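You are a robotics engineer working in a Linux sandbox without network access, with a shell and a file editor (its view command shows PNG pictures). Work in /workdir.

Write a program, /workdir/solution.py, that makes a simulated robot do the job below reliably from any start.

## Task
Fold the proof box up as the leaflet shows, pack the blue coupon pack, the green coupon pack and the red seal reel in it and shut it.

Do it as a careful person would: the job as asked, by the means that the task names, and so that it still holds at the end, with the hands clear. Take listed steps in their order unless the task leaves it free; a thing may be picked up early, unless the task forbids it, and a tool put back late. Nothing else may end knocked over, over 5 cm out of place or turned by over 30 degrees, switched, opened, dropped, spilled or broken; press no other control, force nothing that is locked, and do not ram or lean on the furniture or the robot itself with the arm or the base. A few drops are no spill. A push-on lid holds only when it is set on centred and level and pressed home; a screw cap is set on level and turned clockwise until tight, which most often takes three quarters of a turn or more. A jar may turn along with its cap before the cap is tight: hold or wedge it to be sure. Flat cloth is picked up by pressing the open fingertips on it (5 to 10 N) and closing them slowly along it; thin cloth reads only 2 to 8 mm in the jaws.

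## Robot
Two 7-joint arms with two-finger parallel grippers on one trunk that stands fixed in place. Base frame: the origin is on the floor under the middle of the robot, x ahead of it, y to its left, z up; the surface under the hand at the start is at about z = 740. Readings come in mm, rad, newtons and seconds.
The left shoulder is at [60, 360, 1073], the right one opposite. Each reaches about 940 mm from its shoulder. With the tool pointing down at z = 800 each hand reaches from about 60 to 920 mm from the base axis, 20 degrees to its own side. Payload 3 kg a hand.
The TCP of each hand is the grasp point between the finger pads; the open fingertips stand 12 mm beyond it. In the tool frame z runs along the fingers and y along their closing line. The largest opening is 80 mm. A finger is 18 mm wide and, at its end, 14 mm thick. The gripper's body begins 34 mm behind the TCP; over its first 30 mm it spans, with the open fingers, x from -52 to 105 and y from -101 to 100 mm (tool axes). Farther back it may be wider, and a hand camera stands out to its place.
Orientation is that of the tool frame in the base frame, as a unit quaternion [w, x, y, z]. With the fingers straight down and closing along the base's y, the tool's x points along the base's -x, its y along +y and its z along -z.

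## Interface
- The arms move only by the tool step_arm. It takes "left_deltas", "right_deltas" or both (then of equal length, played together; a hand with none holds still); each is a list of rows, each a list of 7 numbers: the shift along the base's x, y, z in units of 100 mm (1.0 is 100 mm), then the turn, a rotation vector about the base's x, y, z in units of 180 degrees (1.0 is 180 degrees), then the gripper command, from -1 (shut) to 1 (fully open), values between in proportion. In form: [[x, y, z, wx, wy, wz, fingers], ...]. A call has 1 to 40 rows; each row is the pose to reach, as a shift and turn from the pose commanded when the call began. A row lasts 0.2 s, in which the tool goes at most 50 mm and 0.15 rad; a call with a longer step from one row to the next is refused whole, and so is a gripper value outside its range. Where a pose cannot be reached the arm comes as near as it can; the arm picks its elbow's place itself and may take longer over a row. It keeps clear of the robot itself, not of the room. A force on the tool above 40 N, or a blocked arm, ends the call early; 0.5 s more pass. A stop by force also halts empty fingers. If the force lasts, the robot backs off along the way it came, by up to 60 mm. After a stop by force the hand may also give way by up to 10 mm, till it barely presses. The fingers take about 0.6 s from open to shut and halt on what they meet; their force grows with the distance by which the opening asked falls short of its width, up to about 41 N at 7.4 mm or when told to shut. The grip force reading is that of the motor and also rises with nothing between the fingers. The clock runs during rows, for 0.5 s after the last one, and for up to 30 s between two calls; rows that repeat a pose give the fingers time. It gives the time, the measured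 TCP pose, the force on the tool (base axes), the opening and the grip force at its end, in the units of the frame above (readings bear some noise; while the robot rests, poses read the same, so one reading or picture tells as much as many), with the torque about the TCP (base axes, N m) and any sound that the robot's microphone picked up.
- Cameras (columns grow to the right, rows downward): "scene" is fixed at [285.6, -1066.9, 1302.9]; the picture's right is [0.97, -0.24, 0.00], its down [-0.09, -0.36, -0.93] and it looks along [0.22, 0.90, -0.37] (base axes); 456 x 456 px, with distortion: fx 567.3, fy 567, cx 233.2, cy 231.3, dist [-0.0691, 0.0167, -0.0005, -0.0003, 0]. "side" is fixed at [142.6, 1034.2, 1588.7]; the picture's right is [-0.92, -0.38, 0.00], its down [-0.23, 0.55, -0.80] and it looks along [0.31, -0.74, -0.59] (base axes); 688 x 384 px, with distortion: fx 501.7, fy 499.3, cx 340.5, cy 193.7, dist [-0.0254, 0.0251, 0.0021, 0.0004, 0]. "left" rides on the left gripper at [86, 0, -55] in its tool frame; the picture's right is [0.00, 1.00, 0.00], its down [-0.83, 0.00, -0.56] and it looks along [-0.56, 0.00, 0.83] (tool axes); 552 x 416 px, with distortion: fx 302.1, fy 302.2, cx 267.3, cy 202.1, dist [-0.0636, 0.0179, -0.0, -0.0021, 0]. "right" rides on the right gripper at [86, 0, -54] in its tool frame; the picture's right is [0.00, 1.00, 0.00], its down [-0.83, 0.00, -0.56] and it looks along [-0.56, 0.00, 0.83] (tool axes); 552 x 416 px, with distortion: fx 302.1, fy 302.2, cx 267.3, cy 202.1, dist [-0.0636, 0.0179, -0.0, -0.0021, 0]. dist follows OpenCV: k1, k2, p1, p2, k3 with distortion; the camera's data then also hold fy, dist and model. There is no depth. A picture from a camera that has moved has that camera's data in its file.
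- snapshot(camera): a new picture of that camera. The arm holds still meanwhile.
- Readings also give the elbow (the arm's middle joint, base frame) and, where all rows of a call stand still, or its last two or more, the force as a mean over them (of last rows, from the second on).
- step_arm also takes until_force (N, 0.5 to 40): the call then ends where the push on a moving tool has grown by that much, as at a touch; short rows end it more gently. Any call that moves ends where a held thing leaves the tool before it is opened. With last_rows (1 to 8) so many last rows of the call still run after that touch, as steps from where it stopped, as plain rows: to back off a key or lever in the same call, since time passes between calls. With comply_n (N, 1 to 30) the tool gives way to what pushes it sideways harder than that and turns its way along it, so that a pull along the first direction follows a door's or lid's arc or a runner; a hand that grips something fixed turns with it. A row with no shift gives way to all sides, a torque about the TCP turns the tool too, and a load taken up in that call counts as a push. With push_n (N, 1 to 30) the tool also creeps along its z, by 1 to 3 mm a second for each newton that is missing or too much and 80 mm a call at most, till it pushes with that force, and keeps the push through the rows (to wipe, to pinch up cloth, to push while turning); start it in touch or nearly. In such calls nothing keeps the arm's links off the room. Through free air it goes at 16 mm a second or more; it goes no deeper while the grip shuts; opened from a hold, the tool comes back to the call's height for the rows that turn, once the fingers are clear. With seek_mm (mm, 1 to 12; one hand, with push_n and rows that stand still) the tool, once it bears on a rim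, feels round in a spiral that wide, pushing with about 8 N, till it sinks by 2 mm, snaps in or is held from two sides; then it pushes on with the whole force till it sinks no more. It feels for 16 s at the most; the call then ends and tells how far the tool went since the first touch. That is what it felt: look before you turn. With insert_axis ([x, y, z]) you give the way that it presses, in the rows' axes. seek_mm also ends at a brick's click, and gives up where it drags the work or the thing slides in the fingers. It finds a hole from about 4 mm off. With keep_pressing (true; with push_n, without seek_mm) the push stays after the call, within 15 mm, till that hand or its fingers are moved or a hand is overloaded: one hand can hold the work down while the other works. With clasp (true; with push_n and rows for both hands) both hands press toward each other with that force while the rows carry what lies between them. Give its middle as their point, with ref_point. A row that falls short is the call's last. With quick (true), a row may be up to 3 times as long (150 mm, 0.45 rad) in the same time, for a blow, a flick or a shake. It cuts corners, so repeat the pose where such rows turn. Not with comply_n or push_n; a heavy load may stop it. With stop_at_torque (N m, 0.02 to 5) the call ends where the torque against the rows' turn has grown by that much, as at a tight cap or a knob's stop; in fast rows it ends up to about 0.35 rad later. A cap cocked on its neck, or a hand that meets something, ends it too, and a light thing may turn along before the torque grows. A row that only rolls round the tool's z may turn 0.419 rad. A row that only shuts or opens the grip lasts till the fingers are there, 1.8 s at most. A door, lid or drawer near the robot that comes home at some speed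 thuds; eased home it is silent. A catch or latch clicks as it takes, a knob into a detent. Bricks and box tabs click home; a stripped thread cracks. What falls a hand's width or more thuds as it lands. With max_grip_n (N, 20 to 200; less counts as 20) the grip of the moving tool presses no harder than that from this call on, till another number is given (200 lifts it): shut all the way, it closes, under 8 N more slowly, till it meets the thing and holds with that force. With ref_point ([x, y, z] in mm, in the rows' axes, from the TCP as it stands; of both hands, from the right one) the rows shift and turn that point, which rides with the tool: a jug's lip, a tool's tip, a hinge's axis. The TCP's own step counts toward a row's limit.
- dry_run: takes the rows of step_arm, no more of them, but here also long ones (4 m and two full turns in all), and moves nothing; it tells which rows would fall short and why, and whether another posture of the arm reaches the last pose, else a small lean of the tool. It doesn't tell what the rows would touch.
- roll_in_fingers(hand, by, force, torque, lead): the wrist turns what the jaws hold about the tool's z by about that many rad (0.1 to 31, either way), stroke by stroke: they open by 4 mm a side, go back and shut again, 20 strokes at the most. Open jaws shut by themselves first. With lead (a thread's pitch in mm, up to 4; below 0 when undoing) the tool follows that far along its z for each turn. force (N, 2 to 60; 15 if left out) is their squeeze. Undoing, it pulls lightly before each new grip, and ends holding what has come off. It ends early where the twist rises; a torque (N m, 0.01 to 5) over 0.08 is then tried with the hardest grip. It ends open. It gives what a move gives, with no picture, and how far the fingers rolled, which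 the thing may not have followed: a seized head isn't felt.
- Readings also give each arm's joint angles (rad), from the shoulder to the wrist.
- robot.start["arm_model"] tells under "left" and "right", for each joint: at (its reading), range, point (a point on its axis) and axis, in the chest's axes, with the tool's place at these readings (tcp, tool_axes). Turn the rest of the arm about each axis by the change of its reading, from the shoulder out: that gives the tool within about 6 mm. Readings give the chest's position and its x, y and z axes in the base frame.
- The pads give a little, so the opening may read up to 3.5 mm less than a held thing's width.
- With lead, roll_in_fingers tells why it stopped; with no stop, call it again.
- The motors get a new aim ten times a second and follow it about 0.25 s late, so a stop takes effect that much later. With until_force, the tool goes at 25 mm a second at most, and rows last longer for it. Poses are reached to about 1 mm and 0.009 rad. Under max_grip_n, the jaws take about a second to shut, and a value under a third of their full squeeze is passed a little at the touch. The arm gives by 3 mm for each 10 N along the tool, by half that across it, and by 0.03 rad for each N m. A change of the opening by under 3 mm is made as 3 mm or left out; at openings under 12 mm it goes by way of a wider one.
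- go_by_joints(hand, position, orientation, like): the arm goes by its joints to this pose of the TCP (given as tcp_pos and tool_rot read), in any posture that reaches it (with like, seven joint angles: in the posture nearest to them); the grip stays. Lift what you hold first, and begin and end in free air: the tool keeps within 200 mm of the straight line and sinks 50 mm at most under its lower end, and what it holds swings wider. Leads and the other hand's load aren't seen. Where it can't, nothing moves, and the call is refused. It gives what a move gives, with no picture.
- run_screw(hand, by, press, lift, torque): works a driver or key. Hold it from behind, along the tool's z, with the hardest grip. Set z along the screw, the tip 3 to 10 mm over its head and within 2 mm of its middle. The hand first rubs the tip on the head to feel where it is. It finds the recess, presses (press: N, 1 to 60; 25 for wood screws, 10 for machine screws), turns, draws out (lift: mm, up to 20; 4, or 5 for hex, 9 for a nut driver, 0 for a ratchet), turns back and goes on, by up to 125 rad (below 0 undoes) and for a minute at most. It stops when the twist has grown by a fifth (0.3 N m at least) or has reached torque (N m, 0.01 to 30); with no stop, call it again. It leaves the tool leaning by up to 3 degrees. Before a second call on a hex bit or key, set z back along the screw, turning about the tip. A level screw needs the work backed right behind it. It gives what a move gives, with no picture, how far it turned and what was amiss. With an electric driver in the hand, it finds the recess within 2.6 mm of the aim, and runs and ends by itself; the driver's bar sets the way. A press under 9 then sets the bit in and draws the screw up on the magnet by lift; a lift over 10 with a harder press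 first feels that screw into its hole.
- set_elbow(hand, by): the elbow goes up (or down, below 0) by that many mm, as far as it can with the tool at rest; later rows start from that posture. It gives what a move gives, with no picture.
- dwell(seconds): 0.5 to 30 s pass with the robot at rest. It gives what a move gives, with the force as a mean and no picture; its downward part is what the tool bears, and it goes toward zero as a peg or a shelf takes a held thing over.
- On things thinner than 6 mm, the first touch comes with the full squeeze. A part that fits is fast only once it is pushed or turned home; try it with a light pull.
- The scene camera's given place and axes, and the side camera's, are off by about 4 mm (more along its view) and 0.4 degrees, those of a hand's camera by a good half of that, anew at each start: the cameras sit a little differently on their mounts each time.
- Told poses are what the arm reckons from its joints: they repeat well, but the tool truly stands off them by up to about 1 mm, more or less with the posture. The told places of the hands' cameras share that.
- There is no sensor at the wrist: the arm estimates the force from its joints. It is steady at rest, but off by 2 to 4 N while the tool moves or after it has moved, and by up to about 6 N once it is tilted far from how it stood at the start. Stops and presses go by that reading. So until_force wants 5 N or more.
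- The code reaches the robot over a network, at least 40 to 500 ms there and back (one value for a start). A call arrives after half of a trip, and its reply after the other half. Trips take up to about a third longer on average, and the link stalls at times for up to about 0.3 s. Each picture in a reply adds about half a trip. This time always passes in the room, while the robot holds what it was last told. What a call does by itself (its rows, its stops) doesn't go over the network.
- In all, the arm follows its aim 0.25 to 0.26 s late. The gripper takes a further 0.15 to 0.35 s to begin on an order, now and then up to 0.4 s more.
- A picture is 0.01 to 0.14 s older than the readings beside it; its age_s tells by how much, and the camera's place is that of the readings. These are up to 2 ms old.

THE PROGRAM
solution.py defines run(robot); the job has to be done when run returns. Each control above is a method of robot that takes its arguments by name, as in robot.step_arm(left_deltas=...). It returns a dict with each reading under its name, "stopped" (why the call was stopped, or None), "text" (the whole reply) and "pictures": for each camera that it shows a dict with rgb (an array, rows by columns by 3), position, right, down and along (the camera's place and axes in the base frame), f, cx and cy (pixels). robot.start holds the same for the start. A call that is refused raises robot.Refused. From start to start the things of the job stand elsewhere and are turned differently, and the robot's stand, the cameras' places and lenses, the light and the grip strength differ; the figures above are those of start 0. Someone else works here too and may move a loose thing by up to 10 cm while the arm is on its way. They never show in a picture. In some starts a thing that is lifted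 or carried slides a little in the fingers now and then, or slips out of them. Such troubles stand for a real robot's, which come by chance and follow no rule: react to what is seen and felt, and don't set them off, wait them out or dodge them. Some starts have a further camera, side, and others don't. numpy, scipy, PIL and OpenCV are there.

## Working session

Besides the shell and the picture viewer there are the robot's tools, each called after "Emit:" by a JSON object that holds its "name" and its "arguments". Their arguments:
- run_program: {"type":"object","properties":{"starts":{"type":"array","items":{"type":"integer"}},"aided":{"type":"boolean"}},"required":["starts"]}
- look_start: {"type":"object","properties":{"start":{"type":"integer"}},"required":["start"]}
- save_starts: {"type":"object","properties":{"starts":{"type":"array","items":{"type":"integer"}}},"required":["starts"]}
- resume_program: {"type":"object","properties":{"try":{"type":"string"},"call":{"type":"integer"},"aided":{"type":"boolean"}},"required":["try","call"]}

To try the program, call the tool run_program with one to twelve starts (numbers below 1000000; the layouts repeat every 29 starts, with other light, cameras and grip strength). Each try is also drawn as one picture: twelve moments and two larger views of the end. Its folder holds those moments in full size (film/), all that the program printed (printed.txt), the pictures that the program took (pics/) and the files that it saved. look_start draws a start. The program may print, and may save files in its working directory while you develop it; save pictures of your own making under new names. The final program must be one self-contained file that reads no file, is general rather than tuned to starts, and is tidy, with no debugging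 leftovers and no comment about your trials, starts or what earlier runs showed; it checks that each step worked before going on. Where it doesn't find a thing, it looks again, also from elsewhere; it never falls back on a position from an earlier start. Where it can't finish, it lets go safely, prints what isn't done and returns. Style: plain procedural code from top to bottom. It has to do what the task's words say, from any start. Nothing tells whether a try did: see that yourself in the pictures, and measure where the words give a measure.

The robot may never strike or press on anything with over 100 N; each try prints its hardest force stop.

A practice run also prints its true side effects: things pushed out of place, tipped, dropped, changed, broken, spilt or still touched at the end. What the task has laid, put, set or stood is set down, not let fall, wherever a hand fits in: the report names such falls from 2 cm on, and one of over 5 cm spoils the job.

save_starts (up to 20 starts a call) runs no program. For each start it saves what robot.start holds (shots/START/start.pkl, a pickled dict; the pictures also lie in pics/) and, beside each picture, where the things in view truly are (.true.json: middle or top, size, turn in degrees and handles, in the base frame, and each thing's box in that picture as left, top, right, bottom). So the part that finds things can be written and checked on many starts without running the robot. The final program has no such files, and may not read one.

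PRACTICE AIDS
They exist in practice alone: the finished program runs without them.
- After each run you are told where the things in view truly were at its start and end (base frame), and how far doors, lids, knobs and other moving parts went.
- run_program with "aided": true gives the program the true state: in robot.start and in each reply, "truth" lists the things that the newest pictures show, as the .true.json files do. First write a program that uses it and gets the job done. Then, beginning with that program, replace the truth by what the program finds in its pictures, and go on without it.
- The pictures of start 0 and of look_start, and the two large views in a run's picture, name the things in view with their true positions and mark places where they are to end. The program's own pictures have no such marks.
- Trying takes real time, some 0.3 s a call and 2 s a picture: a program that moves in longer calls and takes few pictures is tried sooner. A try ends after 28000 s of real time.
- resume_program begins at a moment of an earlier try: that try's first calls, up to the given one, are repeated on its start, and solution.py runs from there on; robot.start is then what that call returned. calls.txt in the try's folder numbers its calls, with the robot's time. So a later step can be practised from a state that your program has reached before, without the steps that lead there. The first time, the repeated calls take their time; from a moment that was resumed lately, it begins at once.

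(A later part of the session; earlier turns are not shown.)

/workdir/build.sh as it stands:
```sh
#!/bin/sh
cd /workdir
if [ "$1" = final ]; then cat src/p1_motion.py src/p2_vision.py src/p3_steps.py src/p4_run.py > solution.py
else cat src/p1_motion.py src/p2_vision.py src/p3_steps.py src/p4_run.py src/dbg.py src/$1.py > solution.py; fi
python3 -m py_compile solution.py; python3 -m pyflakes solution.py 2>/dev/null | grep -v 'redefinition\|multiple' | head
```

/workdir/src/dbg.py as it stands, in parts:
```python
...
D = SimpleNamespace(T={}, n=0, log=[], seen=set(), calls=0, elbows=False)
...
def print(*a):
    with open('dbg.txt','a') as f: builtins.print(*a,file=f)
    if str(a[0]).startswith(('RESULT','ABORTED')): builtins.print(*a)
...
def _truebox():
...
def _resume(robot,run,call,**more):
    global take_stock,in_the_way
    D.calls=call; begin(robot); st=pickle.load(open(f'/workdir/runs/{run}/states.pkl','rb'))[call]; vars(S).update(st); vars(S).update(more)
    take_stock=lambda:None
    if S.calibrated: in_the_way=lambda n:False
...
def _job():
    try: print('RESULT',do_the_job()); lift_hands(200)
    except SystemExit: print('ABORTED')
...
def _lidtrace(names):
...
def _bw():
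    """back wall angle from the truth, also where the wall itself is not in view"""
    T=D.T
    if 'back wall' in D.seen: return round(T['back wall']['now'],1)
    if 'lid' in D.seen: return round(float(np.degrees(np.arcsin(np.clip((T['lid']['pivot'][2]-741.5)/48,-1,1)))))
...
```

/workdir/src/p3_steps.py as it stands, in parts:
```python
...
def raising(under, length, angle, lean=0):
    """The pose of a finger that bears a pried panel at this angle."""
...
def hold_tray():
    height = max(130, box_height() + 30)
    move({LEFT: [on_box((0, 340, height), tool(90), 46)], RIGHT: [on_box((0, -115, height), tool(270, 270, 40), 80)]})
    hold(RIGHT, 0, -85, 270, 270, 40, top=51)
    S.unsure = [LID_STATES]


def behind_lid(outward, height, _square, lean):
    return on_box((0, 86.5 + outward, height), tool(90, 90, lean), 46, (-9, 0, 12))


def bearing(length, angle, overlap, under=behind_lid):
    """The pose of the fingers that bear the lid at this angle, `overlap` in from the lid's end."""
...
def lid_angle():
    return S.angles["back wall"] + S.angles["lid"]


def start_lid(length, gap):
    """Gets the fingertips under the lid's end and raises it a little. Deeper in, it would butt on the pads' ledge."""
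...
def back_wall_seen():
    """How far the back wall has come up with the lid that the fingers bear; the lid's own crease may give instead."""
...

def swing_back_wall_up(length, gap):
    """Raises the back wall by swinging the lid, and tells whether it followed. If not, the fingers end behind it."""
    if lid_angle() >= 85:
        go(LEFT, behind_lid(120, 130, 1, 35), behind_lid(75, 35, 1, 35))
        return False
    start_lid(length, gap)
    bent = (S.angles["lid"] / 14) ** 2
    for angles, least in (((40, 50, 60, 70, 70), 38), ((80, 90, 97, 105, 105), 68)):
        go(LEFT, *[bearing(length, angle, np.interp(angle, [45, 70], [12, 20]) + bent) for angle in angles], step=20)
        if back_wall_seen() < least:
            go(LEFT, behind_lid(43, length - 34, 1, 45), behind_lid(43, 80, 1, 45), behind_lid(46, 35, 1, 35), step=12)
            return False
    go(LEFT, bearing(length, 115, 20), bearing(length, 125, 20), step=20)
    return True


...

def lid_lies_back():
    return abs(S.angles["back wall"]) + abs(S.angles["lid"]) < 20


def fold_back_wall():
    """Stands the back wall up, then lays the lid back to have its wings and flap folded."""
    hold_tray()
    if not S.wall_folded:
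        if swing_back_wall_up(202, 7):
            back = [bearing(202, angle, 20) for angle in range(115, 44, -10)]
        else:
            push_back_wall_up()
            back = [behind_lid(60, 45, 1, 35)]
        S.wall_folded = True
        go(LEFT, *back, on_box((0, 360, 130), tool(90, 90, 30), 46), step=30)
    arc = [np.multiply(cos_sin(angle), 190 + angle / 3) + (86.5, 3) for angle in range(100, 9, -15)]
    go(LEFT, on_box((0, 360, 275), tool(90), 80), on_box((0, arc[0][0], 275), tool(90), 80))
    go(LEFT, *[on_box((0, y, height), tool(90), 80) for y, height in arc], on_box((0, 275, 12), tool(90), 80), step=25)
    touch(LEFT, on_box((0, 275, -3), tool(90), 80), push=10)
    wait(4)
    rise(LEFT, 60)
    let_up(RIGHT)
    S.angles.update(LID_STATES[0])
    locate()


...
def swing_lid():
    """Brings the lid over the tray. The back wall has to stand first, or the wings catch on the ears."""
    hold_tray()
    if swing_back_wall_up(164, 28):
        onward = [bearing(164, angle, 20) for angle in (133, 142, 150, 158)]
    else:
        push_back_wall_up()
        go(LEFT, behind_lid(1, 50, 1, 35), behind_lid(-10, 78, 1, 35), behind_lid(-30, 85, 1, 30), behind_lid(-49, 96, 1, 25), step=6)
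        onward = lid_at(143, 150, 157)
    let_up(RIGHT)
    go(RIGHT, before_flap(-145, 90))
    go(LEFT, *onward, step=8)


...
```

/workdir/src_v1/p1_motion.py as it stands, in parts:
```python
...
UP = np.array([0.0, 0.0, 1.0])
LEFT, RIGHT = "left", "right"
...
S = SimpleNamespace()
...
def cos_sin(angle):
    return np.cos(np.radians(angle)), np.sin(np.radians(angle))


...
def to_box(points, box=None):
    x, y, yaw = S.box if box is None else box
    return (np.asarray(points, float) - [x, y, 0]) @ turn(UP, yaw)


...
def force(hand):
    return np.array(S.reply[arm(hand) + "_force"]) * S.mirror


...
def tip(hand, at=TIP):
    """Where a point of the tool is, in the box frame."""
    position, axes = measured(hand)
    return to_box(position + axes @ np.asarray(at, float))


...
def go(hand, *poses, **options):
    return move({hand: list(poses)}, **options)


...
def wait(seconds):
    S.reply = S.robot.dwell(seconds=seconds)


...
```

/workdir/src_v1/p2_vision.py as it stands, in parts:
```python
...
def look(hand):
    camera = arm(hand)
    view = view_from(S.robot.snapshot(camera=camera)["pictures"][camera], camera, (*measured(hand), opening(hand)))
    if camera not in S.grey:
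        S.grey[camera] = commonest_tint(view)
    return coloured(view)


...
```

```bash
cd /workdir && cut -c1-420 runs/119_start119/dbg.txt
```

```text
a70 233 bw 34 fw=90 iw=91 lbe=95 ls=89 lid=47 lf=1 rfe=91 rs=89 wt=88 tilt 2 L [182.3 207.4] [-0.7  1.6  0. ] R [-73.9  62.2] [-0.5  0.2 22.1] [ 568.2 -122.4   -0.5]
behind 236 bw 14.4 bw=14 fw=90 iw=90 lbe=95 ls=89 lid=76 rbe=95 rfe=90 wt=89 tilt 0 L [132.   34.7] [ 0.7  0.1 -0.5] R [-73.1  62.3] [ 0.5  1.5 21.5] [ 568.1 -122.3   -0.7]
push 239 bw 14.4 bw=14 fw=90 iw=90 lbe=95 ls=89 lid=76 rbe=95 rfe=90 wt=89 tilt 0 L [132.9  35.1] [ 0.3  1.7 -1.2] R [-72.8  62.4] [ 0.2  0.9 21.4] [ 568.1 -122.5   -0.5]
push 242 bw 17.3 bw=17 fw=90 iw=90 lbe=95 ls=89 lid=74 rbe=95 rfe=90 wt=89 tilt 1 L [130.2  42.5] [-1.6  1.8  0.7] R [-73.2  62.3] [ 0.8  0.7 20.8] [ 568.4 -122.4   -0.3]
push 245 bw 22.4 bw=22 fw=90 iw=90 lbe=95 ls=89 lid=73 rbe=95 rfe=91 wt=89 tilt 2 L [125.8  49.2] [-1.   3.9  0.1] R [-73.8  62.2] [ 0.7  0.  20.9] [ 568.4 -122.4   -0.3]
push 248 bw 28.2 bw=28 fw=90 iw=90 lbe=95 ls=89 lid=75 rbe=95 rfe=91 wt=89 tilt 2 L [120.3  54.7] [ 0.9  4.8 -2. ] R [-74.3  62.2] [ 0.8 -0.7 20.9] [ 568.4 -122.6   -0.4]
push 251 bw 36.0 bw=36 fw=90 iw=90 lbe=95 ls=89 lid=75 rbe=95 rfe=91 wt=89 tilt 2 L [113.3  59.7] [-0.6  4.7 -0.2] R [-74.   62.2] [ 1.2 -0.4 21. ] [ 568.4 -122.6   -0.4]
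push 254 bw 43.8 bw=44 fw=90 iw=90 lbe=95 ls=89 lid=74 rbe=95 rfe=91 wt=89 tilt 1 L [105.4  63.8] [-0.7  3.2 -1.2] R [-73.7  62.2] [ 1.7  0.2 20.8] [ 568.4 -122.6   -0.4]
push 257 bw 37.9 bw=38 fw=90 iw=90 lbe=95 lid=110 lf=1 rbe=95 rfe=90 wt=89 tilt 0 L [100.   46.8] [-2.9  8.   6. ] R [-73.   62.3] [ 2.1  1.6 21.1] [ 568.7 -122.7   -0.3]
push 260 bw 42.0 bw=42 fw=90 iw=89 lbe=95 lid=114 lf=1 rbe=95 rfe=90 wt=90 tilt 0 L [94.3 48.4] [-2.  16.2 14. ] R [-74.1  62.3] [ 2.7 -1.6 20.5] [ 569.7 -125.7   -1. ]
```

```bash
cd /workdir && cat > src/t3.py <<'E'
def run(robot):
    _resume(robot,'117_start119',209)
    def rep(tag):
        S.robot.snapshot(camera='scene'); S.robot.snapshot(camera='side')
        print(tag,D.calls,'bw',_bw(),'lid',D.T['lid']['now'],'tilt',D.T.get('proof box',{}).get('tilt'),'L',tip(LEFT,(-9,0,12))[1:],force(LEFT),'R',tip(RIGHT,(-9,0,12))[1:],force(RIGHT),_truebox())
    hold_tray()
    start_lid(202,7)
    go(LEFT, *[bearing(202, angle, np.interp(angle, [45, 70], [12, 20])) for angle in (40, 50, 60, 70, 70)], step=6); rep('a70')
    go(LEFT, *[bearing(202, angle, 20) for angle in (80, 90, 97, 105, 105)], step=6); rep('a105')
    go(LEFT, bearing(202, 115, 20), bearing(202, 125, 20), step=6); rep('a125')
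E
./build.sh t3
```

```text
(no output)
```

Emit:
{"name": "resume_program", "arguments": {"try": "runs/117_start119", "call": 209, "aided": true}}

```text
start 119: the program ran to its end; ended at 485 s after 29 calls; force stops 0; side effects: proof box roll is still touched; proof box flap is still touched; picture: runs/120_start119/film.png
truly, at the start (base frame, mm): proof box middle [687.0, -70.0, 741.0], turned 11.0 degrees; blue coupon pack middle [582.0, 476.0, 750.0], turned 107.0 degrees; proof box inside top [686.0, -69.0, 743.0], turned 11.0 degrees; green coupon pack middle [789.0, 371.0, 750.0], turned 68.0 degrees; red seal reel middle [589.0, -322.0, 751.0], turned 131.0 degrees; proof box lid flap middle [627.0, 241.0, 741.0], turned to 0.0 degrees (shut 90.0, open 0.0); proof box left lid wing middle [542.0, 125.0, 741.0], turned to 0.0 degrees (shut 90.0, open 0.0); proof box left front ear middle [595.0, -202.0, 741.0], turned to -0.0 degrees (shut 90.0, open 0.0); proof box lid middle [646.0, 142.0, 741.0], turned to 0.0 degrees (shut 90.0, open 0.0); proof box wall top middle [713.0, -206.0, 741.0], turned to -0.0 degrees (shut 90.0, open 0.0); proof box front wall middle [708.0, -179.0, 741.0], turned to -0.0 degrees (shut 90.0, open 0.0); proof box inner wall middle [718.0, -232.0, 741.0], turned to 0.0 degrees (shut 90.0, open 0.0); proof box left side middle [573.0, -92.0, 741.0], turned to 0.0 degrees (shut 90.0, open 0.0); proof box left back ear middle [553.0, 16.0, 741.0], turned to 0.0 degrees (shut 90.0, open 0.0); proof box right lid wing middle [749.0, 165.0, 741.0], turned to 0.0 degrees (shut 90.0, open 0.0); proof box right front ear middle [821.0, -159.0, 741.0], turned to -0.0 degrees (shut 90.0, open 0.0)
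truly, at the end (base frame, mm): proof box middle [569.0, -121.0, 742.0], turned 0.0 degrees; blue coupon pack middle [582.0, 476.0, 750.0], turned 107.0 degrees; proof box inside top [569.0, -120.0, 743.0], turned 0.0 degrees; green coupon pack middle [789.0, 371.0, 750.0], turned 68.0 degrees; proof box wall top middle [569.0, -205.0, 790.0], turned to 88.3 degrees (shut 90.0, open 0.0); proof box front wall middle [569.0, -208.0, 766.0], turned to 89.4 degrees (shut 90.0, open 0.0); proof box inner wall middle [569.0, -201.0, 766.0], turned to 90.8 degrees (shut 90.0, open 0.0); proof box right front ear middle [631.0, -205.0, 766.0], turned to 89.6 degrees (shut 90.0, open 0.0); proof box lid flap middle [570.0, -19.0, 940.0], turned to 1.9 degrees (shut 90.0, open 0.0); proof box left side middle [477.0, -121.0, 766.0], turned to 89.2 degrees (shut 90.0, open 0.0); proof box right side middle [661.0, -122.0, 766.0], turned to 89.2 degrees (shut 90.0, open 0.0); proof box lid middle [570.0, -3.0, 840.0], turned to 77.6 degrees (shut 90.0, open 0.0); proof box left back ear middle [505.0, -40.0, 766.0], turned to 95.3 degrees (shut 90.0, open 0.0); proof box right back ear middle [635.0, -41.0, 766.0], turned to 95.0 degrees (shut 90.0, open 0.0); proof box left lid wing middle [465.0, -3.0, 843.0], turned to 0.2 degrees (shut 90.0, open 0.0); proof box right lid wing middle [676.0, -4.0, 843.0], turned to 0.1 degrees (shut 90.0, open 0.0)
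truly, parts that move: proof box lid flap turns from 90 (shut) to 0 (open) degrees: 0 at the start, 0 to 2 on the way, 1.9 at the end; proof box left lid wing turns from 90 (shut) to 0 (open) degrees: 0 at the start, 0 to 0.2 on the way, 0.2 at the end; proof box left front ear turns from 90 (shut) to 0 (open) degrees: -0 at the start, -0 to -0 on the way, -0 at the end; proof box lid turns from 90 (shut) to 0 (open) degrees: 0 at the start, 0 to 77.6 on the way, 77.6 at the end; proof box wall top turns from 90 (shut) to 0 (open) degrees: -0 at the start, -0 to 88.3 on the way, 88.3 at the end; proof box front wall turns from 90 (shut) to 0 (open) degrees: -0 at the start, -0 to 90.5 on the way, 89.4 at the end; proof box inner wall turns from 90 (shut) to 0 (open) degrees: 0 at the start, 0 to 91.3 on the way, 90.8 at the end; proof box left side turns from 90 (shut) to 0 (open) degrees: 0 at the start, 0 to 89.2 on the way, 89.2 at the end
```

```bash
cd /workdir && cut -c1-420 runs/120_start119/dbg.txt
```

```text
a70 232 bw 36 lid 47.0 tilt 2 L [181.5 207.6] [-1.1  1.4 -0.8] R [-74.1  62.2] [-0.9 -0.6 22.6] [ 568.7 -121.9   -0.6]
a105 235 bw 46 lid 74.9 tilt 2 L [ 54.7 223. ] [0.5 0.8 0.7] R [-73.8  62.2] [-0.3 -0.9 22.7] [ 569.2 -121.6   -0.5]
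a125 238 bw 23 lid 77.6 tilt 0 L [-12.8 198.1] [-1.4  0.   0.7] R [-72.5  62.2] [ 0.1  0.4 22.8] [ 569.4 -121.4   -0.3]
```

```bash
cd /workdir && cat > src/t3.py <<'E'
def run(robot):
    _resume(robot,'117_start119',209)
    def rep(tag):
        S.robot.snapshot(camera='scene'); S.robot.snapshot(camera='side')
        print(tag,D.calls,'bw',_bw(),'lid',D.T['lid']['now'],'tilt',D.T.get('proof box',{}).get('tilt'),'L',tip(LEFT,(-9,0,12))[1:],force(LEFT),'R',tip(RIGHT,(-9,0,12))[1:],force(RIGHT),_truebox())
    hold_tray()
    start_lid(202,7)
    go(LEFT, *[bearing(202, angle, 12) for angle in (40, 50, 60, 70, 70)], step=20); rep('a70')
    go(LEFT, *[bearing(202, angle, 12) for angle in (80, 90, 97, 105, 105)], step=20); rep('a105')
    go(LEFT, bearing(202, 115, 15), bearing(202, 125, 20), step=20); rep('a125')
E
./build.sh t3
```

```text
(no output)
```

Emit:
{"name": "resume_program", "arguments": {"try": "runs/117_start119", "call": 209, "aided": true}}

```text
start 119: the program ran to its end; ended at 475 s after 29 calls; force stops 0; side effects: proof box roll is still touched; proof box flap is still touched; picture: runs/121_start119/film.png
truly, at the start (base frame, mm): proof box middle [687.0, -70.0, 741.0], turned 11.0 degrees; blue coupon pack middle [582.0, 476.0, 750.0], turned 107.0 degrees; proof box inside top [686.0, -69.0, 743.0], turned 11.0 degrees; green coupon pack middle [789.0, 371.0, 750.0], turned 68.0 degrees; red seal reel middle [589.0, -322.0, 751.0], turned 131.0 degrees; proof box lid flap middle [627.0, 241.0, 741.0], turned to 0.0 degrees (shut 90.0, open 0.0); proof box left lid wing middle [542.0, 125.0, 741.0], turned to 0.0 degrees (shut 90.0, open 0.0); proof box left front ear middle [595.0, -202.0, 741.0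], turned to -0.0 degrees (shut 90.0, open 0.0); proof box lid middle [646.0, 142.0, 741.0], turned to 0.0 degrees (shut 90.0, open 0.0); proof box wall top middle [713.0, -206.0, 741.0], turned to -0.0 degrees (shut 90.0, open 0.0); proof box front wall middle [708.0, -179.0, 741.0], turned to -0.0 degrees (shut 90.0, open 0.0); proof box inner wall middle [718.0, -232.0, 741.0], turned to 0.0 degrees (shut 90.0, open 0.0); proof box left side middle [573.0, -92.0, 741.0], turned to 0.0 degrees (shut 90.0, open 0.0); proof box left back ear middle [553.0, 16.0, 741.0], turned to 0.0 degrees (shut 90.0, open 0.0); proof box right lid wing middle [749.0, 165.0, 741.0], turned to 0.0 degrees (shut 90.0, open 0.0); proof box right front ear middle [821.0, -159.0, 741.0], turned to -0.0 degrees (shut 90.0, open 0.0)
truly, at the end (base frame, mm): proof box middle [569.0, -122.0, 742.0], turned 0.0 degrees; blue coupon pack middle [582.0, 476.0, 750.0], turned 107.0 degrees; proof box inside top [569.0, -120.0, 743.0], turned 0.0 degrees; green coupon pack middle [789.0, 371.0, 750.0], turned 68.0 degrees; proof box wall top middle [568.0, -205.0, 790.0], turned to 88.5 degrees (shut 90.0, open 0.0); proof box lid flap middle [569.0, -137.0, 942.0], turned to 1.1 degrees (shut 90.0, open 0.0); proof box inner wall middle [568.0, -202.0, 766.0], turned to 90.6 degrees (shut 90.0, open 0.0); proof box front wall middle [568.0, -209.0, 766.0], turned to 90.0 degrees (shut 90.0, open 0.0); proof box right front ear middle [631.0, -206.0, 766.0], turned to 89.6 degrees (shut 90.0, open 0.0); proof box lid middle [569.0, -81.0, 858.0], turned to 32.4 degrees (shut 90.0, open 0.0); proof box left side middle [477.0, -121.0, 766.0], turned to 89.2 degrees (shut 90.0, open 0.0);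 proof box right side middle [661.0, -123.0, 766.0], turned to 89.2 degrees (shut 90.0, open 0.0); proof box left lid wing middle [463.0, -82.0, 861.0], turned to 0.2 degrees (shut 90.0, open 0.0); proof box right lid wing middle [675.0, -84.0, 861.0], turned to 0.1 degrees (shut 90.0, open 0.0); proof box back wall middle [569.0, -36.0, 766.0], turned to 90.7 degrees (shut 90.0, open 0.0); proof box left back ear middle [504.0, -41.0, 766.0], turned to 95.3 degrees (shut 90.0, open 0.0)
truly, parts that move: proof box lid flap turns from 90 (shut) to 0 (open) degrees: 0 at the start, 0 to 2.1 on the way, 1.1 at the end; proof box left lid wing turns from 90 (shut) to 0 (open) degrees: 0 at the start, 0 to 0.2 on the way, 0.2 at the end; proof box left front ear turns from 90 (shut) to 0 (open) degrees: -0 at the start, -0 to -0 on the way, -0 at the end; proof box lid turns from 90 (shut) to 0 (open) degrees: 0 at the start, 0 to 32.5 on the way, 32.4 at the end; proof box wall top turns from 90 (shut) to 0 (open) degrees: -0 at the start, -0 to 88.5 on the way, 88.5 at the end; proof box front wall turns from 90 (shut) to 0 (open) degrees: -0 at the start, -0 to 90.5 on the way, 90 at the end; proof box inner wall turns from 90 (shut) to 0 (open) degrees: 0 at the start, 0 to 91.3 on the way, 90.6 at the end; proof box left side turns from 90 (shut) to 0 (open) degrees: 0 at the start, 0 to 89.2 on the way, 89.2 at the end
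```

```bash
cd /workdir && cut -c1-420 runs/121_start119/dbg.txt
```

```text
a70 232 bw 55 lid 25.4 tilt 2 L [184.1 215.2] [ 1.3  1.2 -2.7] R [-73.6  62.3] [ 0.9 -1.2 21. ] [ 568.4 -122.1   -0.5]
a105 235 bw 78.0 lid 24.5 tilt 1 L [ 52.8 230.7] [-1.3  0.4 -2. ] R [-72.3  62.3] [-0.5 -0.5 23.1] [ 568.6 -122.    -0.5]
a125 238 bw 90.7 lid 32.4 tilt 0 L [-13.2 198.7] [ 0.5  1.5 -0.3] R [-72.1  62.3] [ 0.4 -0.4 20.5] [ 568.6 -122.    -0.5]
```

```bash
cd /workdir && cat > src/t3.py <<'E'
def run(robot):
    _resume(robot,'117_start119',209)
    def rep(tag):
        S.robot.snapshot(camera='scene'); S.robot.snapshot(camera='side'); look(LEFT)
        T=D.T; e=to_box((np.array(T['lid flap']['pivot'])-UP*740)*S.mirror)[1:]; c=to_box((np.array(T['lid flap']['centre'])-UP*740)*S.mirror)[1:]; h=to_box((np.array(T['lid']['pivot'])-UP*740)*S.mirror)[1:]
        u=(e-h)/np.linalg.norm(e-h)
        print(tag,D.calls,'bw',_bw(),'lid',D.T['lid']['now'],'total',np.degrees(np.arctan2(u[1],u[0])).round(),'overlap',((e+38.8*u-tip(LEFT,(-9,0,12))[1:])@u).round(1),'tilt',D.T.get('proof box',{}).get('tilt'),'L',tip(LEFT,(-9,0,12))[1:],force(LEFT),'R',tip(RIGHT,(-9,0,12))[1:],force(RIGHT),_truebox())
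    hold_tray()
    start_lid(202,7)
    go(LEFT, *[bearing(202, angle, np.interp(angle,[30,70],[12,5])) for angle in (40, 50, 60, 70, 70)], step=20); rep('a70')
    go(LEFT, *[bearing(202, angle, 5) for angle in (80, 90, 97, 105, 105)], step=20); rep('a105')
    go(LEFT, bearing(202, 115, 15), bearing(202, 125, 20), step=20); rep('a125')
E
./build.sh t3
```

```text
(no output)
```

Emit:
{"name": "resume_program", "arguments": {"try": "runs/117_start119", "call": 209, "aided": true}}

```text
start 119: the program ran to its end; ended at 479 s after 32 calls; force stops 0; side effects: proof box roll is still touched; proof box flap is still touched; picture: runs/122_start119/film.png
truly, at the start (base frame, mm): proof box middle [687.0, -70.0, 741.0], turned 11.0 degrees; blue coupon pack middle [582.0, 476.0, 750.0], turned 107.0 degrees; proof box inside top [686.0, -69.0, 743.0], turned 11.0 degrees; green coupon pack middle [789.0, 371.0, 750.0], turned 68.0 degrees; red seal reel middle [589.0, -322.0, 751.0], turned 131.0 degrees; proof box lid flap middle [627.0, 241.0, 741.0], turned to 0.0 degrees (shut 90.0, open 0.0); proof box left lid wing middle [542.0, 125.0, 741.0], turned to 0.0 degrees (shut 90.0, open 0.0); proof box left front ear middle [595.0, -202.0, 741.0], turned to -0.0 degrees (shut 90.0, open 0.0); proof box lid middle [646.0, 142.0, 741.0], turned to 0.0 degrees (shut 90.0, open 0.0); proof box wall top middle [713.0, -206.0, 741.0], turned to -0.0 degrees (shut 90.0, open 0.0); proof box front wall middle [708.0, -179.0, 741.0], turned to -0.0 degrees (shut 90.0, open 0.0); proof box inner wall middle [718.0, -232.0, 741.0], turned to 0.0 degrees (shut 90.0, open 0.0); proof box left side middle [573.0, -92.0, 741.0], turned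 to 0.0 degrees (shut 90.0, open 0.0); proof box left back ear middle [553.0, 16.0, 741.0], turned to 0.0 degrees (shut 90.0, open 0.0); proof box right lid wing middle [749.0, 165.0, 741.0], turned to 0.0 degrees (shut 90.0, open 0.0); proof box right front ear middle [821.0, -159.0, 741.0], turned to -0.0 degrees (shut 90.0, open 0.0)
truly, at the end (base frame, mm): proof box middle [569.0, -122.0, 742.0], turned 0.0 degrees; blue coupon pack middle [582.0, 476.0, 750.0], turned 107.0 degrees; green coupon pack middle [789.0, 371.0, 750.0], turned 68.0 degrees; proof box wall top middle [568.0, -205.0, 790.0], turned to 88.3 degrees (shut 90.0, open 0.0); proof box lid flap middle [569.0, -136.0, 943.0], turned to 1.2 degrees (shut 90.0, open 0.0); proof box front wall middle [568.0, -209.0, 766.0], turned to 89.4 degrees (shut 90.0, open 0.0); proof box inner wall middle [568.0, -201.0, 766.0], turned to 90.8 degrees (shut 90.0, open 0.0); proof box lid middle [569.0, -81.0, 859.0], turned to 32.2 degrees (shut 90.0, open 0.0); proof box left side middle [477.0, -121.0, 766.0], turned to 89.2 degrees (shut 90.0, open 0.0); proof box left lid wing middle [463.0, -82.0, 861.0], turned to 0.2 degrees (shut 90.0, open 0.0); proof box right lid wing middle [675.0, -83.0, 861.0], turned to 0.1 degrees (shut 90.0, open 0.0); proof box back wall middle [569.0, -35.0, 767.0], turned to 90.7 degrees (shut 90.0, open 0.0)
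truly, parts that move: proof box lid flap turns from 90 (shut) to 0 (open) degrees: 0 at the start, 0 to 2 on the way, 1.2 at the end; proof box left lid wing turns from 90 (shut) to 0 (open) degrees: 0 at the start, 0 to 0.2 on the way, 0.2 at the end; proof box left front ear turns from 90 (shut) to 0 (open) degrees: -0 at the start, -0 to -0 on the way, -0 at the end; proof box lid turns from 90 (shut) to 0 (open) degrees: 0 at the start, 0 to 32.3 on the way, 32.2 at the end; proof box wall top turns from 90 (shut) to 0 (open) degrees: -0 at the start, -0 to 88.3 on the way, 88.3 at the end; proof box front wall turns from 90 (shut) to 0 (open) degrees: -0 at the start, -0 to 90.5 on the way, 89.4 at the end; proof box inner wall turns from 90 (shut) to 0 (open) degrees: 0 at the start, 0 to 91.3 on the way, 90.8 at the end; proof box left side turns from 90 (shut) to 0 (open) degrees: 0 at the start, 0 to 89.2 on the way, 89.2 at the end
```

```bash
cd /workdir && cut -c1-420 runs/122_start119/dbg.txt
```

```text
a70 233 bw 65 lid 19.6 total 68.0 overlap 11.1 tilt 2 L [186.8 221.7] [ 0.1  0.1 -2.5] R [-74.1  62.2] [-2.9 -1.5 23.4] [ 568.4 -121.6   -0.3]
a105 237 bw 83.1 lid 18.0 total 102.0 overlap 13.1 tilt 1 L [ 50.8 237.5] [ 0.7  2.6 -0.8] R [-73.4  62.3] [-1.  -0.1 21.1] [ 568.6 -121.6   -0.3]
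a125 241 bw 90.7 lid 32.2 total 123.0 overlap 25.0 tilt 0 L [-12.1 199.1] [-0.6  2.2  1.9] R [-73.   62.3] [ 0.1  1.2 20.7] [ 568.6 -121.6   -0.3]
```

```bash
cd /workdir && python3 - <<'E'
import re
p='src/p3_steps.py'; s=open(p).read()
old=s[s.index('def swing_back_wall_up'):s.index('def lid_lies_back')]
new='''def swing_back_wall_up(length, gap, overlaps):
    """Raises the back wall by swinging the lid, and tells whether it followed. If not, the fingers end behind it."""
    if lid_angle() >= 85:
        go(LEFT, behind_lid(120, 130, 1, 35), behind_lid(75, 35, 1, 35))
        return False
    start_lid(length, gap)
    bent = (S.angles["lid"] / 14) ** 2
    for angles, least in (((40, 50, 60, 70, 70), 38), ((80, 90, 97, 105, 105), 68)):
        go(LEFT, *[bearing(length, angle, np.interp(angle, (30, 45, 70), overlaps) + bent) for angle in angles], step=20)
        if back_wall_seen() < least:
            go(LEFT, behind_lid(43, length - 34, 1, 45), behind_lid(43, 80, 1, 45), behind_lid(46, 35, 1, 35), step=12)
            return False
    go(LEFT, bearing(length, 115, 20), bearing(length, 125, 20), step=20)
    return True


def push_back_wall_up():
    """Lifts the wall by the lid's foot until the fingers can get in behind the wall itself, then pushes it upright."""
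    go(LEFT, *[behind_lid(*np.multiply(cos_sin(angle), 48) + (1.5, 18.5), 1, 35) for angle in range(20, 71, 10)], step=6)
    wait(3)
    go(LEFT, behind_lid(53, 40, 1, 35), behind_lid(53, 12, 1, 35), step=8)
    go(LEFT, *[raising(behind_lid, 48, angle, 35) for angle in range(25, 91, 13)], step=6)
    wait(3)


'''
s=s.replace(old,new)
s=s.replace('swing_back_wall_up(202, 7)','swing_back_wall_up(202, 7, (12, 9, 6))').replace('swing_back_wall_up(164, 28)','swing_back_wall_up(164, 28, (12, 12, 20))')
open(p,'w').write(s)
E
python3 - <<'E'
import numpy as np
def cs(a): return np.cos(np.radians(a)),np.sin(np.radians(a))
for angle in range(25,91,13):
    c,s=cs(angle); sq=np.clip((angle-25)/45,0,1); ov=5.3+4.2*sq; bc,bs=cs(max(angle,55))
    print(angle,48*c+1.5*s-ov*bc,48*s-ov*bs)
E
cat > src/t3.py <<'E'
def run(robot):
    global swing_back_wall_up
    _resume(robot,'117_start119',209)
    inner=swing_back_wall_up
    swing_back_wall_up=lambda l,g,o: inner(l,g,(12,12,20))
    _lidtrace(['push_back_wall_up','swing_lid','tuck_flap','shut'])
    _job()
E
./build.sh t3
```

```text
25 41.0967460577097 15.944170728821916
38 35.012113864011326 24.216340500495967
51 26.941263781038572 30.973691354394994
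64 18.470968063030114 35.10689544844547
77 10.122170689416652 37.51324749423156
90 1.5000000000000022 38.5
```

Emit:
{"name": "resume_program", "arguments": {"try": "runs/117_start119", "call": 209, "aided": true}}

```text
start 119: the program ran to its end; ended at 937 s after 255 calls; force stops 0; side effects: none; picture: runs/123_start119/film.png
truly, at the start (base frame, mm): proof box middle [687.0, -70.0, 741.0], turned 11.0 degrees; blue coupon pack middle [582.0, 476.0, 750.0], turned 107.0 degrees; proof box inside top [686.0, -69.0, 743.0], turned 11.0 degrees; green coupon pack middle [789.0, 371.0, 750.0], turned 68.0 degrees; red seal reel middle [589.0, -322.0, 751.0], turned 131.0 degrees; proof box lid flap middle [627.0, 241.0, 741.0], turned to 0.0 degrees (shut 90.0, open 0.0); proof box left lid wing middle [542.0, 125.0, 741.0], turned to 0.0 degrees (shut 90.0, open 0.0); proof box left front ear middle [595.0, -202.0, 741.0], turned to -0.0 degrees (shut 90.0, open 0.0); proof box lid middle [646.0, 142.0, 741.0], turned to 0.0 degrees (shut 90.0, open 0.0); proof box wall top middle [713.0, -206.0, 741.0], turned to -0.0 degrees (shut 90.0, open 0.0); proof box front wall middle [708.0, -179.0, 741.0], turned to -0.0 degrees (shut 90.0, open 0.0); proof box inner wall middle [718.0, -232.0, 741.0], turned to 0.0 degrees (shut 90.0, open 0.0); proof box left side middle [573.0, -92.0, 741.0], turned to 0.0 degrees (shut 90.0, open 0.0); proof box left back ear middle [553.0, 16.0, 741.0], turned to 0.0 degrees (shut 90.0, open 0.0); proof box right lid wing middle [749.0, 165.0, 741.0], turned to 0.0 degrees (shut 90.0, open 0.0); proof box right front ear middle [821.0, -159.0, 741.0], turned to -0.0 degrees (shut 90.0, open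 0.0)
truly, at the end (base frame, mm): proof box middle [573.0, -121.0, 741.0], turned 0.0 degrees; blue coupon pack middle [589.0, -78.0, 753.0], turned -179.0 degrees; proof box inside top [573.0, -119.0, 743.0], turned 0.0 degrees; green coupon pack middle [600.0, -147.0, 753.0], turned 180.0 degrees; red seal reel middle [519.0, -139.0, 754.0], turned 125.0 degrees; proof box wall top middle [573.0, -205.0, 790.0], turned to 88.9 degrees (shut 90.0, open 0.0); proof box lid middle [573.0, -114.0, 789.0], turned to 92.6 degrees (shut 90.0, open 0.0); proof box lid flap middle [573.0, -196.0, 770.0], turned to 86.9 degrees (shut 90.0, open 0.0); proof box inner wall middle [573.0, -201.0, 766.0], turned to 90.3 degrees (shut 90.0, open 0.0); proof box front wall middle [573.0, -208.0, 766.0], turned to 89.4 degrees (shut 90.0, open 0.0); proof box right lid wing middle [660.0, -117.0, 771.0], turned to 88.9 degrees (shut 90.0, open 0.0); proof box right side middle [665.0, -121.0, 766.0], turned to 89.2 degrees (shut 90.0, open 0.0); proof box left lid wing middle [485.0, -117.0, 771.0], turned to 87.7 degrees (shut 90.0, open 0.0); proof box left side middle [481.0, -121.0, 766.0], turned to 89.2 degrees (shut 90.0, open 0.0); proof box back wall middle [573.0, -33.0, 766.0], turned to 87.3 degrees (shut 90.0, open 0.0); proof box right back ear middle [637.0, -37.0, 766.0], turned to 89.4 degrees (shut 90.0, open 0.0)
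truly, parts that move: proof box lid flap turns from 90 (shut) to 0 (open) degrees: 0 at the start, 0 to 115.9 on the way, 86.9 at the end; proof box left lid wing turns from 90 (shut) to 0 (open) degrees: 0 at the start, 0 to 147.7 on the way, 87.7 at the end; proof box left front ear turns from 90 (shut) to 0 (open) degrees: -0 at the start, -0 to 89.6 on the way, 89.6 at the end; proof box lid turns from 90 (shut) to 0 (open) degrees: 0 at the start, 0 to 92.6 on the way, 92.6 at the end; proof box wall top turns from 90 (shut) to 0 (open) degrees: -0 at the start, -0 to 88.9 on the way, 88.9 at the end; proof box front wall turns from 90 (shut) to 0 (open) degrees: -0 at the start, -0 to 90.5 on the way, 89.4 at the end; proof box inner wall turns from 90 (shut) to 0 (open) degrees: 0 at the start, 0 to 91.3 on the way, 90.3 at the end; proof box left side turns from 90 (shut) to 0 (open) degrees: 0 at the start, 0 to 89.2 on the way, 89.2 at the end
RESULT None
```

```bash
cd /workdir && cut -c1-220 runs/123_start119/dbg.txt
```

```text
  #232 back_wall_seen 50 true 53 28.0
  #235 back_wall_seen 85 true 75.7 27.1
  #246 go_by_joints left 
#248 fold_back_wall: [ 567.1 -120.    -0.7] err [-0.3  1.4  0.2] | bw=0 lid=5 | TRUE fw=89 iw=90 ls=89 lid=4 rbe=95 rfe=90 rs=89 wt=89
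  #281 go_by_joints right 
#283 fold_wing/fold_lengthwise: [ 570.6 -120.9   -0.2] err [-0.   1.4  0.2] | bw=0 lid=6 nw=88 | TRUE llw=87
#312 fold_wing/fold_lengthwise: [ 571.  -120.4    0.1] err [-0.4  1.2  0.4] | bw=0 lid=7 nw=88 fw=90 | TRUE rlw=90
#341 fold_flap: [ 572.  -121.1    0.1] err [-0.3  1.   0.2] | bw=0 lid=6 flap=67 nw=88 fw=90 | TRUE lf=67
#344 pack: [ 572.1 -120.9    0.1] err [-0.2  1.2  0.1] | bw=0 lid=7 flap=67 nw=88 fw=90 | TRUE 
  #347 sight blue [581.  476.9] -73 size 49 err (array([-1. ,  0.9]), 750, 0)
  #361 sight blue [588.5 -79.4] 0 size 49 err (array([-0.5, -0.4]), 753, -1)
#366 pack: [ 571.9 -120.9    0.1] err [-0.4  1.3  0.2] | bw=0 lid=6 flap=67 nw=87 fw=90 | TRUE 
#369 pack: [ 571.8 -120.9    0.1] err [-0.4  1.2  0.2] | bw=1 lid=6 flap=67 nw=87 fw=90 | TRUE 
  #373 sight gree [788.1 370.9] 69 size 49 err (array([-0.9, -0.1]), 750, 1)
  #387 sight gree [ 598.9 -145.8] 0 size 48 err (array([-1.1,  0.2]), 753, 1)
#392 pack: [ 572.  -121.     0.1] err [-0.3  1.2  0.1] | bw=0 lid=6 flap=67 nw=88 fw=90 | TRUE 
#395 pack: [ 572.  -121.     0.1] err [-0.3  1.1  0.2] | bw=0 lid=7 flap=67 nw=88 fw=90 | TRUE 
  #398 sight red  [ 587. -395.] 0 size 50 err (array([1., 2.]), 751, 49)
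  #411 sight red  [ 519.5 -136.1] -90 size 53 err (array([0.5, 0.9]), 754, -35)
#415 pack: [ 572.1 -121.1    0.1] err [-0.2  1.   0.2] | bw=0 lid=7 flap=67 nw=87 fw=90 | TRUE 
  425 L1293 l bw 51.9 lid 16.4 lf 67.5 ears None None tilt 0 fwY [-87.9   1. ] flaphinge [175.1 191. ] L [168.6 171.3] [1.9 0.4] R [-71.2  62.4] [ 1.6 21.4]
  #427 back_wall_seen 55 true 51.9 16.4
  429 L1293 l bw 80.7 lid 21.6 lf 67.4 ears 95.1 None tilt 0 fwY [-87.9   1. ] flaphinge [ 58.1 208. ] L [ 64.8 185.2] [2.8 1. ] R [-71.4  62.4] [ 1.3 21.5]
  #431 back_wall_seen 80 true 80.7 21.6
  433 L1293 l bw 90.7 lid 32.6 lf 67.4 ears 95.1 None tilt 0 fwY [-87.9   1. ] flaphinge [ -4.9 186. ] L [  9.7 166. ] [0.7 0.4] R [-71.4  62.3] [ 0.7 24.7]
  435 L1299 r bw 90.7 lid 32.5 lf 67.4 ears 95.1 None tilt 0 fwY [-87.9   1. ] flaphinge [ -4.9 186. ] L [  9.4 166.6] [1.4 0.3] R [-71.   70.9] [ 1.3 -2.6]
  437 L1300 r bw 90.7 lid 32.2 lf 67.4 ears 95.1 94.9 tilt 0 fwY [-88.9   1. ] flaphinge [ -4.9 186. ] L [  9.6 166.6] [0.3 0.5] R [-144.4   90.3] [ 0.9 -2.9]
  439 L1301 l bw 90.7 lid 66.2 lf 67.3 ears None 94.9 tilt 0 fwY [-93.9   1. ] flaphinge [-71.9 114. ] L [-45.1 104.2] [ 2.4 -1. ] R [-145.1   90.2] [ 0.8 -3.5]
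  441 L1306 l bw 85.6 lid 75.0 lf 66.9 ears 89.2 89.3 tilt 0 fwY [-91.9   1. ] flaphinge [-68.9 103. ] L [27.4 71.4] [0.8 0.1] R [-145.2   90.2] [ 0.7 -3.2]
  443 L1307 r bw 85.4 lid 75.9 lf 88.8 ears 89.2 89.3 tilt 0 fwY [-90.9   1. ] flaphinge [-67.9 102. ] L [27.4 71. ] [ 1.8 -1.4] R [-78.6  76.6] [ 0.3 -0.9]
  445 L1308 l bw 85.9 lid 79.0 lf 93.9 ears 89.3 89.3 tilt 0 fwY [-86.9   2. ] flaphinge [-67.9  92. ] L [25.4 68.5] [-0.9  4. ] R [-74.2  64.9] [-0.4 -1.5]
  447 L1309 l bw 86.8 lid 86.9 lf 90.5 ears 89.3 89.3 tilt 0 fwY [-85.9   1. ] flaphinge [-71.9  67. ] L [23.3 59.2] [0.7 1.5] R [-73.9  65. ] [ 1.3 -1.6]
  449 L1312 r bw 86.9 lid 87.2 lf 90.4 ears 89.3 89.3 tilt 0 fwY [-85.9   1. ] flaphinge [-72.9  66. ] L [23.2 59. ] [0.7 1. ] R [-135.    90.3] [ 0.6 -1.2]
  451 L1327 l bw 87.3 lid 92.1 lf 87.4 ears 89.4 89.4 tilt 0 fwY None flaphinge [-73.9  51. ] L [22.9 54. ] [0.2 0.8] R [-230.   150.2] [ 1.3 -3.1]
  454 L1329 l bw 87.3 lid 92.2 lf 87.3 ears 89.4 None tilt 0 fwY [-85.9   1. ] flaphinge [-73.9  51. ] L [-85.5  62. ] [-1.9 -0.7] R [-230.2  150.3] [ 0.2 -1.9]
  456 L1330 l bw 87.4 lid 92.6 lf 87.0 ears 89.5 None tilt 0 fwY [-86.9   1. ] flaphinge [-73.9  50. ] L [-86.   51.1] [4.5 9.9] R [-229.9  150.5] [ 0. -2.]
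  459 L1332 l bw 87.3 lid 92.6 lf 86.9 ears 89.4 None tilt 0 fwY [-86.9   1. ] flaphinge [-73.9  49. ] L [-85.4  61.7] [ 0.3 -1.7] R [-230.   150.3] [ 0.2 -2.1]
  #462 go_by_joints left 
#464 shut: [ 572.1 -120.     0.2] err [-0.7  1.   0.2] | bw=87 lid=89 flap=90 nw=87 fw=90 | TRUE bw=87 lid=93 lf=87 rbe=89
RESULT None
```

```bash
cd /workdir && cat > src/t3.py <<'E'
def run(robot):
    global swing_back_wall_up
    _resume(robot,'117_start119',209)
    inner=swing_back_wall_up
    swing_back_wall_up=lambda l,g,o: inner(l,g,(12,19,24) if l>200 else o)
    _lidtrace(['push_back_wall_up','swing_lid','tuck_flap','shut'])
    _job()
E
./build.sh t3
```

```text
(no output)
```

Emit:
{"name": "resume_program", "arguments": {"try": "runs/117_start119", "call": 209, "aided": true}}

```text
start 119: the program ran to its end; ended at 1000 s after 282 calls; force stops 1, the hardest at 40 N; side effects: none; picture: runs/124_start119/film.png
truly, at the start (base frame, mm): proof box middle [687.0, -70.0, 741.0], turned 11.0 degrees; blue coupon pack middle [582.0, 476.0, 750.0], turned 107.0 degrees; proof box inside top [686.0, -69.0, 743.0], turned 11.0 degrees; green coupon pack middle [789.0, 371.0, 750.0], turned 68.0 degrees; red seal reel middle [589.0, -322.0, 751.0], turned 131.0 degrees; proof box lid flap middle [627.0, 241.0, 741.0], turned to 0.0 degrees (shut 90.0, open 0.0); proof box left lid wing middle [542.0, 125.0, 741.0], turned to 0.0 degrees (shut 90.0, open 0.0); proof box left front ear middle [595.0, -202.0, 741.0], turned to -0.0 degrees (shut 90.0, open 0.0); proof box lid middle [646.0, 142.0, 741.0], turned to 0.0 degrees (shut 90.0, open 0.0); proof box wall top middle [713.0, -206.0, 741.0], turned to -0.0 degrees (shut 90.0, open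 0.0); proof box front wall middle [708.0, -179.0, 741.0], turned to -0.0 degrees (shut 90.0, open 0.0); proof box inner wall middle [718.0, -232.0, 741.0], turned to 0.0 degrees (shut 90.0, open 0.0); proof box left side middle [573.0, -92.0, 741.0], turned to 0.0 degrees (shut 90.0, open 0.0); proof box left back ear middle [553.0, 16.0, 741.0], turned to 0.0 degrees (shut 90.0, open 0.0); proof box right lid wing middle [749.0, 165.0, 741.0], turned to 0.0 degrees (shut 90.0, open 0.0); proof box right front ear middle [821.0, -159.0, 741.0], turned to -0.0 degrees (shut 90.0, open 0.0)
truly, at the end (base frame, mm): proof box middle [573.0, -120.0, 741.0], turned -1.0 degrees; blue coupon pack middle [589.0, -77.0, 753.0], turned -180.0 degrees; proof box inside top [573.0, -119.0, 743.0], turned -1.0 degrees; green coupon pack middle [600.0, -146.0, 753.0], turned 179.0 degrees; red seal reel middle [518.0, -135.0, 754.0], turned 130.0 degrees; proof box wall top middle [572.0, -204.0, 790.0], turned to 90.4 degrees (shut 90.0, open 0.0); proof box lid middle [573.0, -113.0, 789.0], turned to 92.7 degrees (shut 90.0, open 0.0); proof box lid flap middle [572.0, -196.0, 770.0], turned to 86.9 degrees (shut 90.0, open 0.0); proof box inner wall middle [572.0, -200.0, 766.0], turned to 88.7 degrees (shut 90.0, open 0.0); proof box front wall middle [572.0, -207.0, 766.0], turned to 89.4 degrees (shut 90.0, open 0.0); proof box right lid wing middle [660.0, -118.0, 771.0], turned to 89.3 degrees (shut 90.0, open 0.0); proof box right side middle [665.0, -122.0, 766.0], turned to 89.3 degrees (shut 90.0, open 0.0); proof box left lid wing middle [486.0, -115.0, 771.0], turned to 88.3 degrees (shut 90.0, open 0.0); proof box left side middle [481.0, -119.0, 766.0], turned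 to 89.3 degrees (shut 90.0, open 0.0); proof box back wall middle [574.0, -33.0, 766.0], turned to 87.3 degrees (shut 90.0, open 0.0); proof box right back ear middle [639.0, -38.0, 766.0], turned to 89.4 degrees (shut 90.0, open 0.0)
truly, parts that move: proof box lid flap turns from 90 (shut) to 0 (open) degrees: 0 at the start, 0 to 117.5 on the way, 86.9 at the end; proof box left lid wing turns from 90 (shut) to 0 (open) degrees: 0 at the start, 0 to 150.2 on the way, 88.3 at the end; proof box left front ear turns from 90 (shut) to 0 (open) degrees: -0 at the start, -0 to 89.6 on the way, 89.6 at the end; proof box lid turns from 90 (shut) to 0 (open) degrees: 0 at the start, 0 to 92.7 on the way, 92.7 at the end; proof box wall top turns from 90 (shut) to 0 (open) degrees: -0 at the start, -0 to 90.5 on the way, 90.4 at the end; proof box front wall turns from 90 (shut) to 0 (open) degrees: -0 at the start, -0 to 90.5 on the way, 89.4 at the end; proof box inner wall turns from 90 (shut) to 0 (open) degrees: 0 at the start, 0 to 91.3 on the way, 88.7 at the end; proof box left side turns from 90 (shut) to 0 (open) degrees: 0 at the start, 0 to 89.3 on the way, 89.3 at the end
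RESULT None
```

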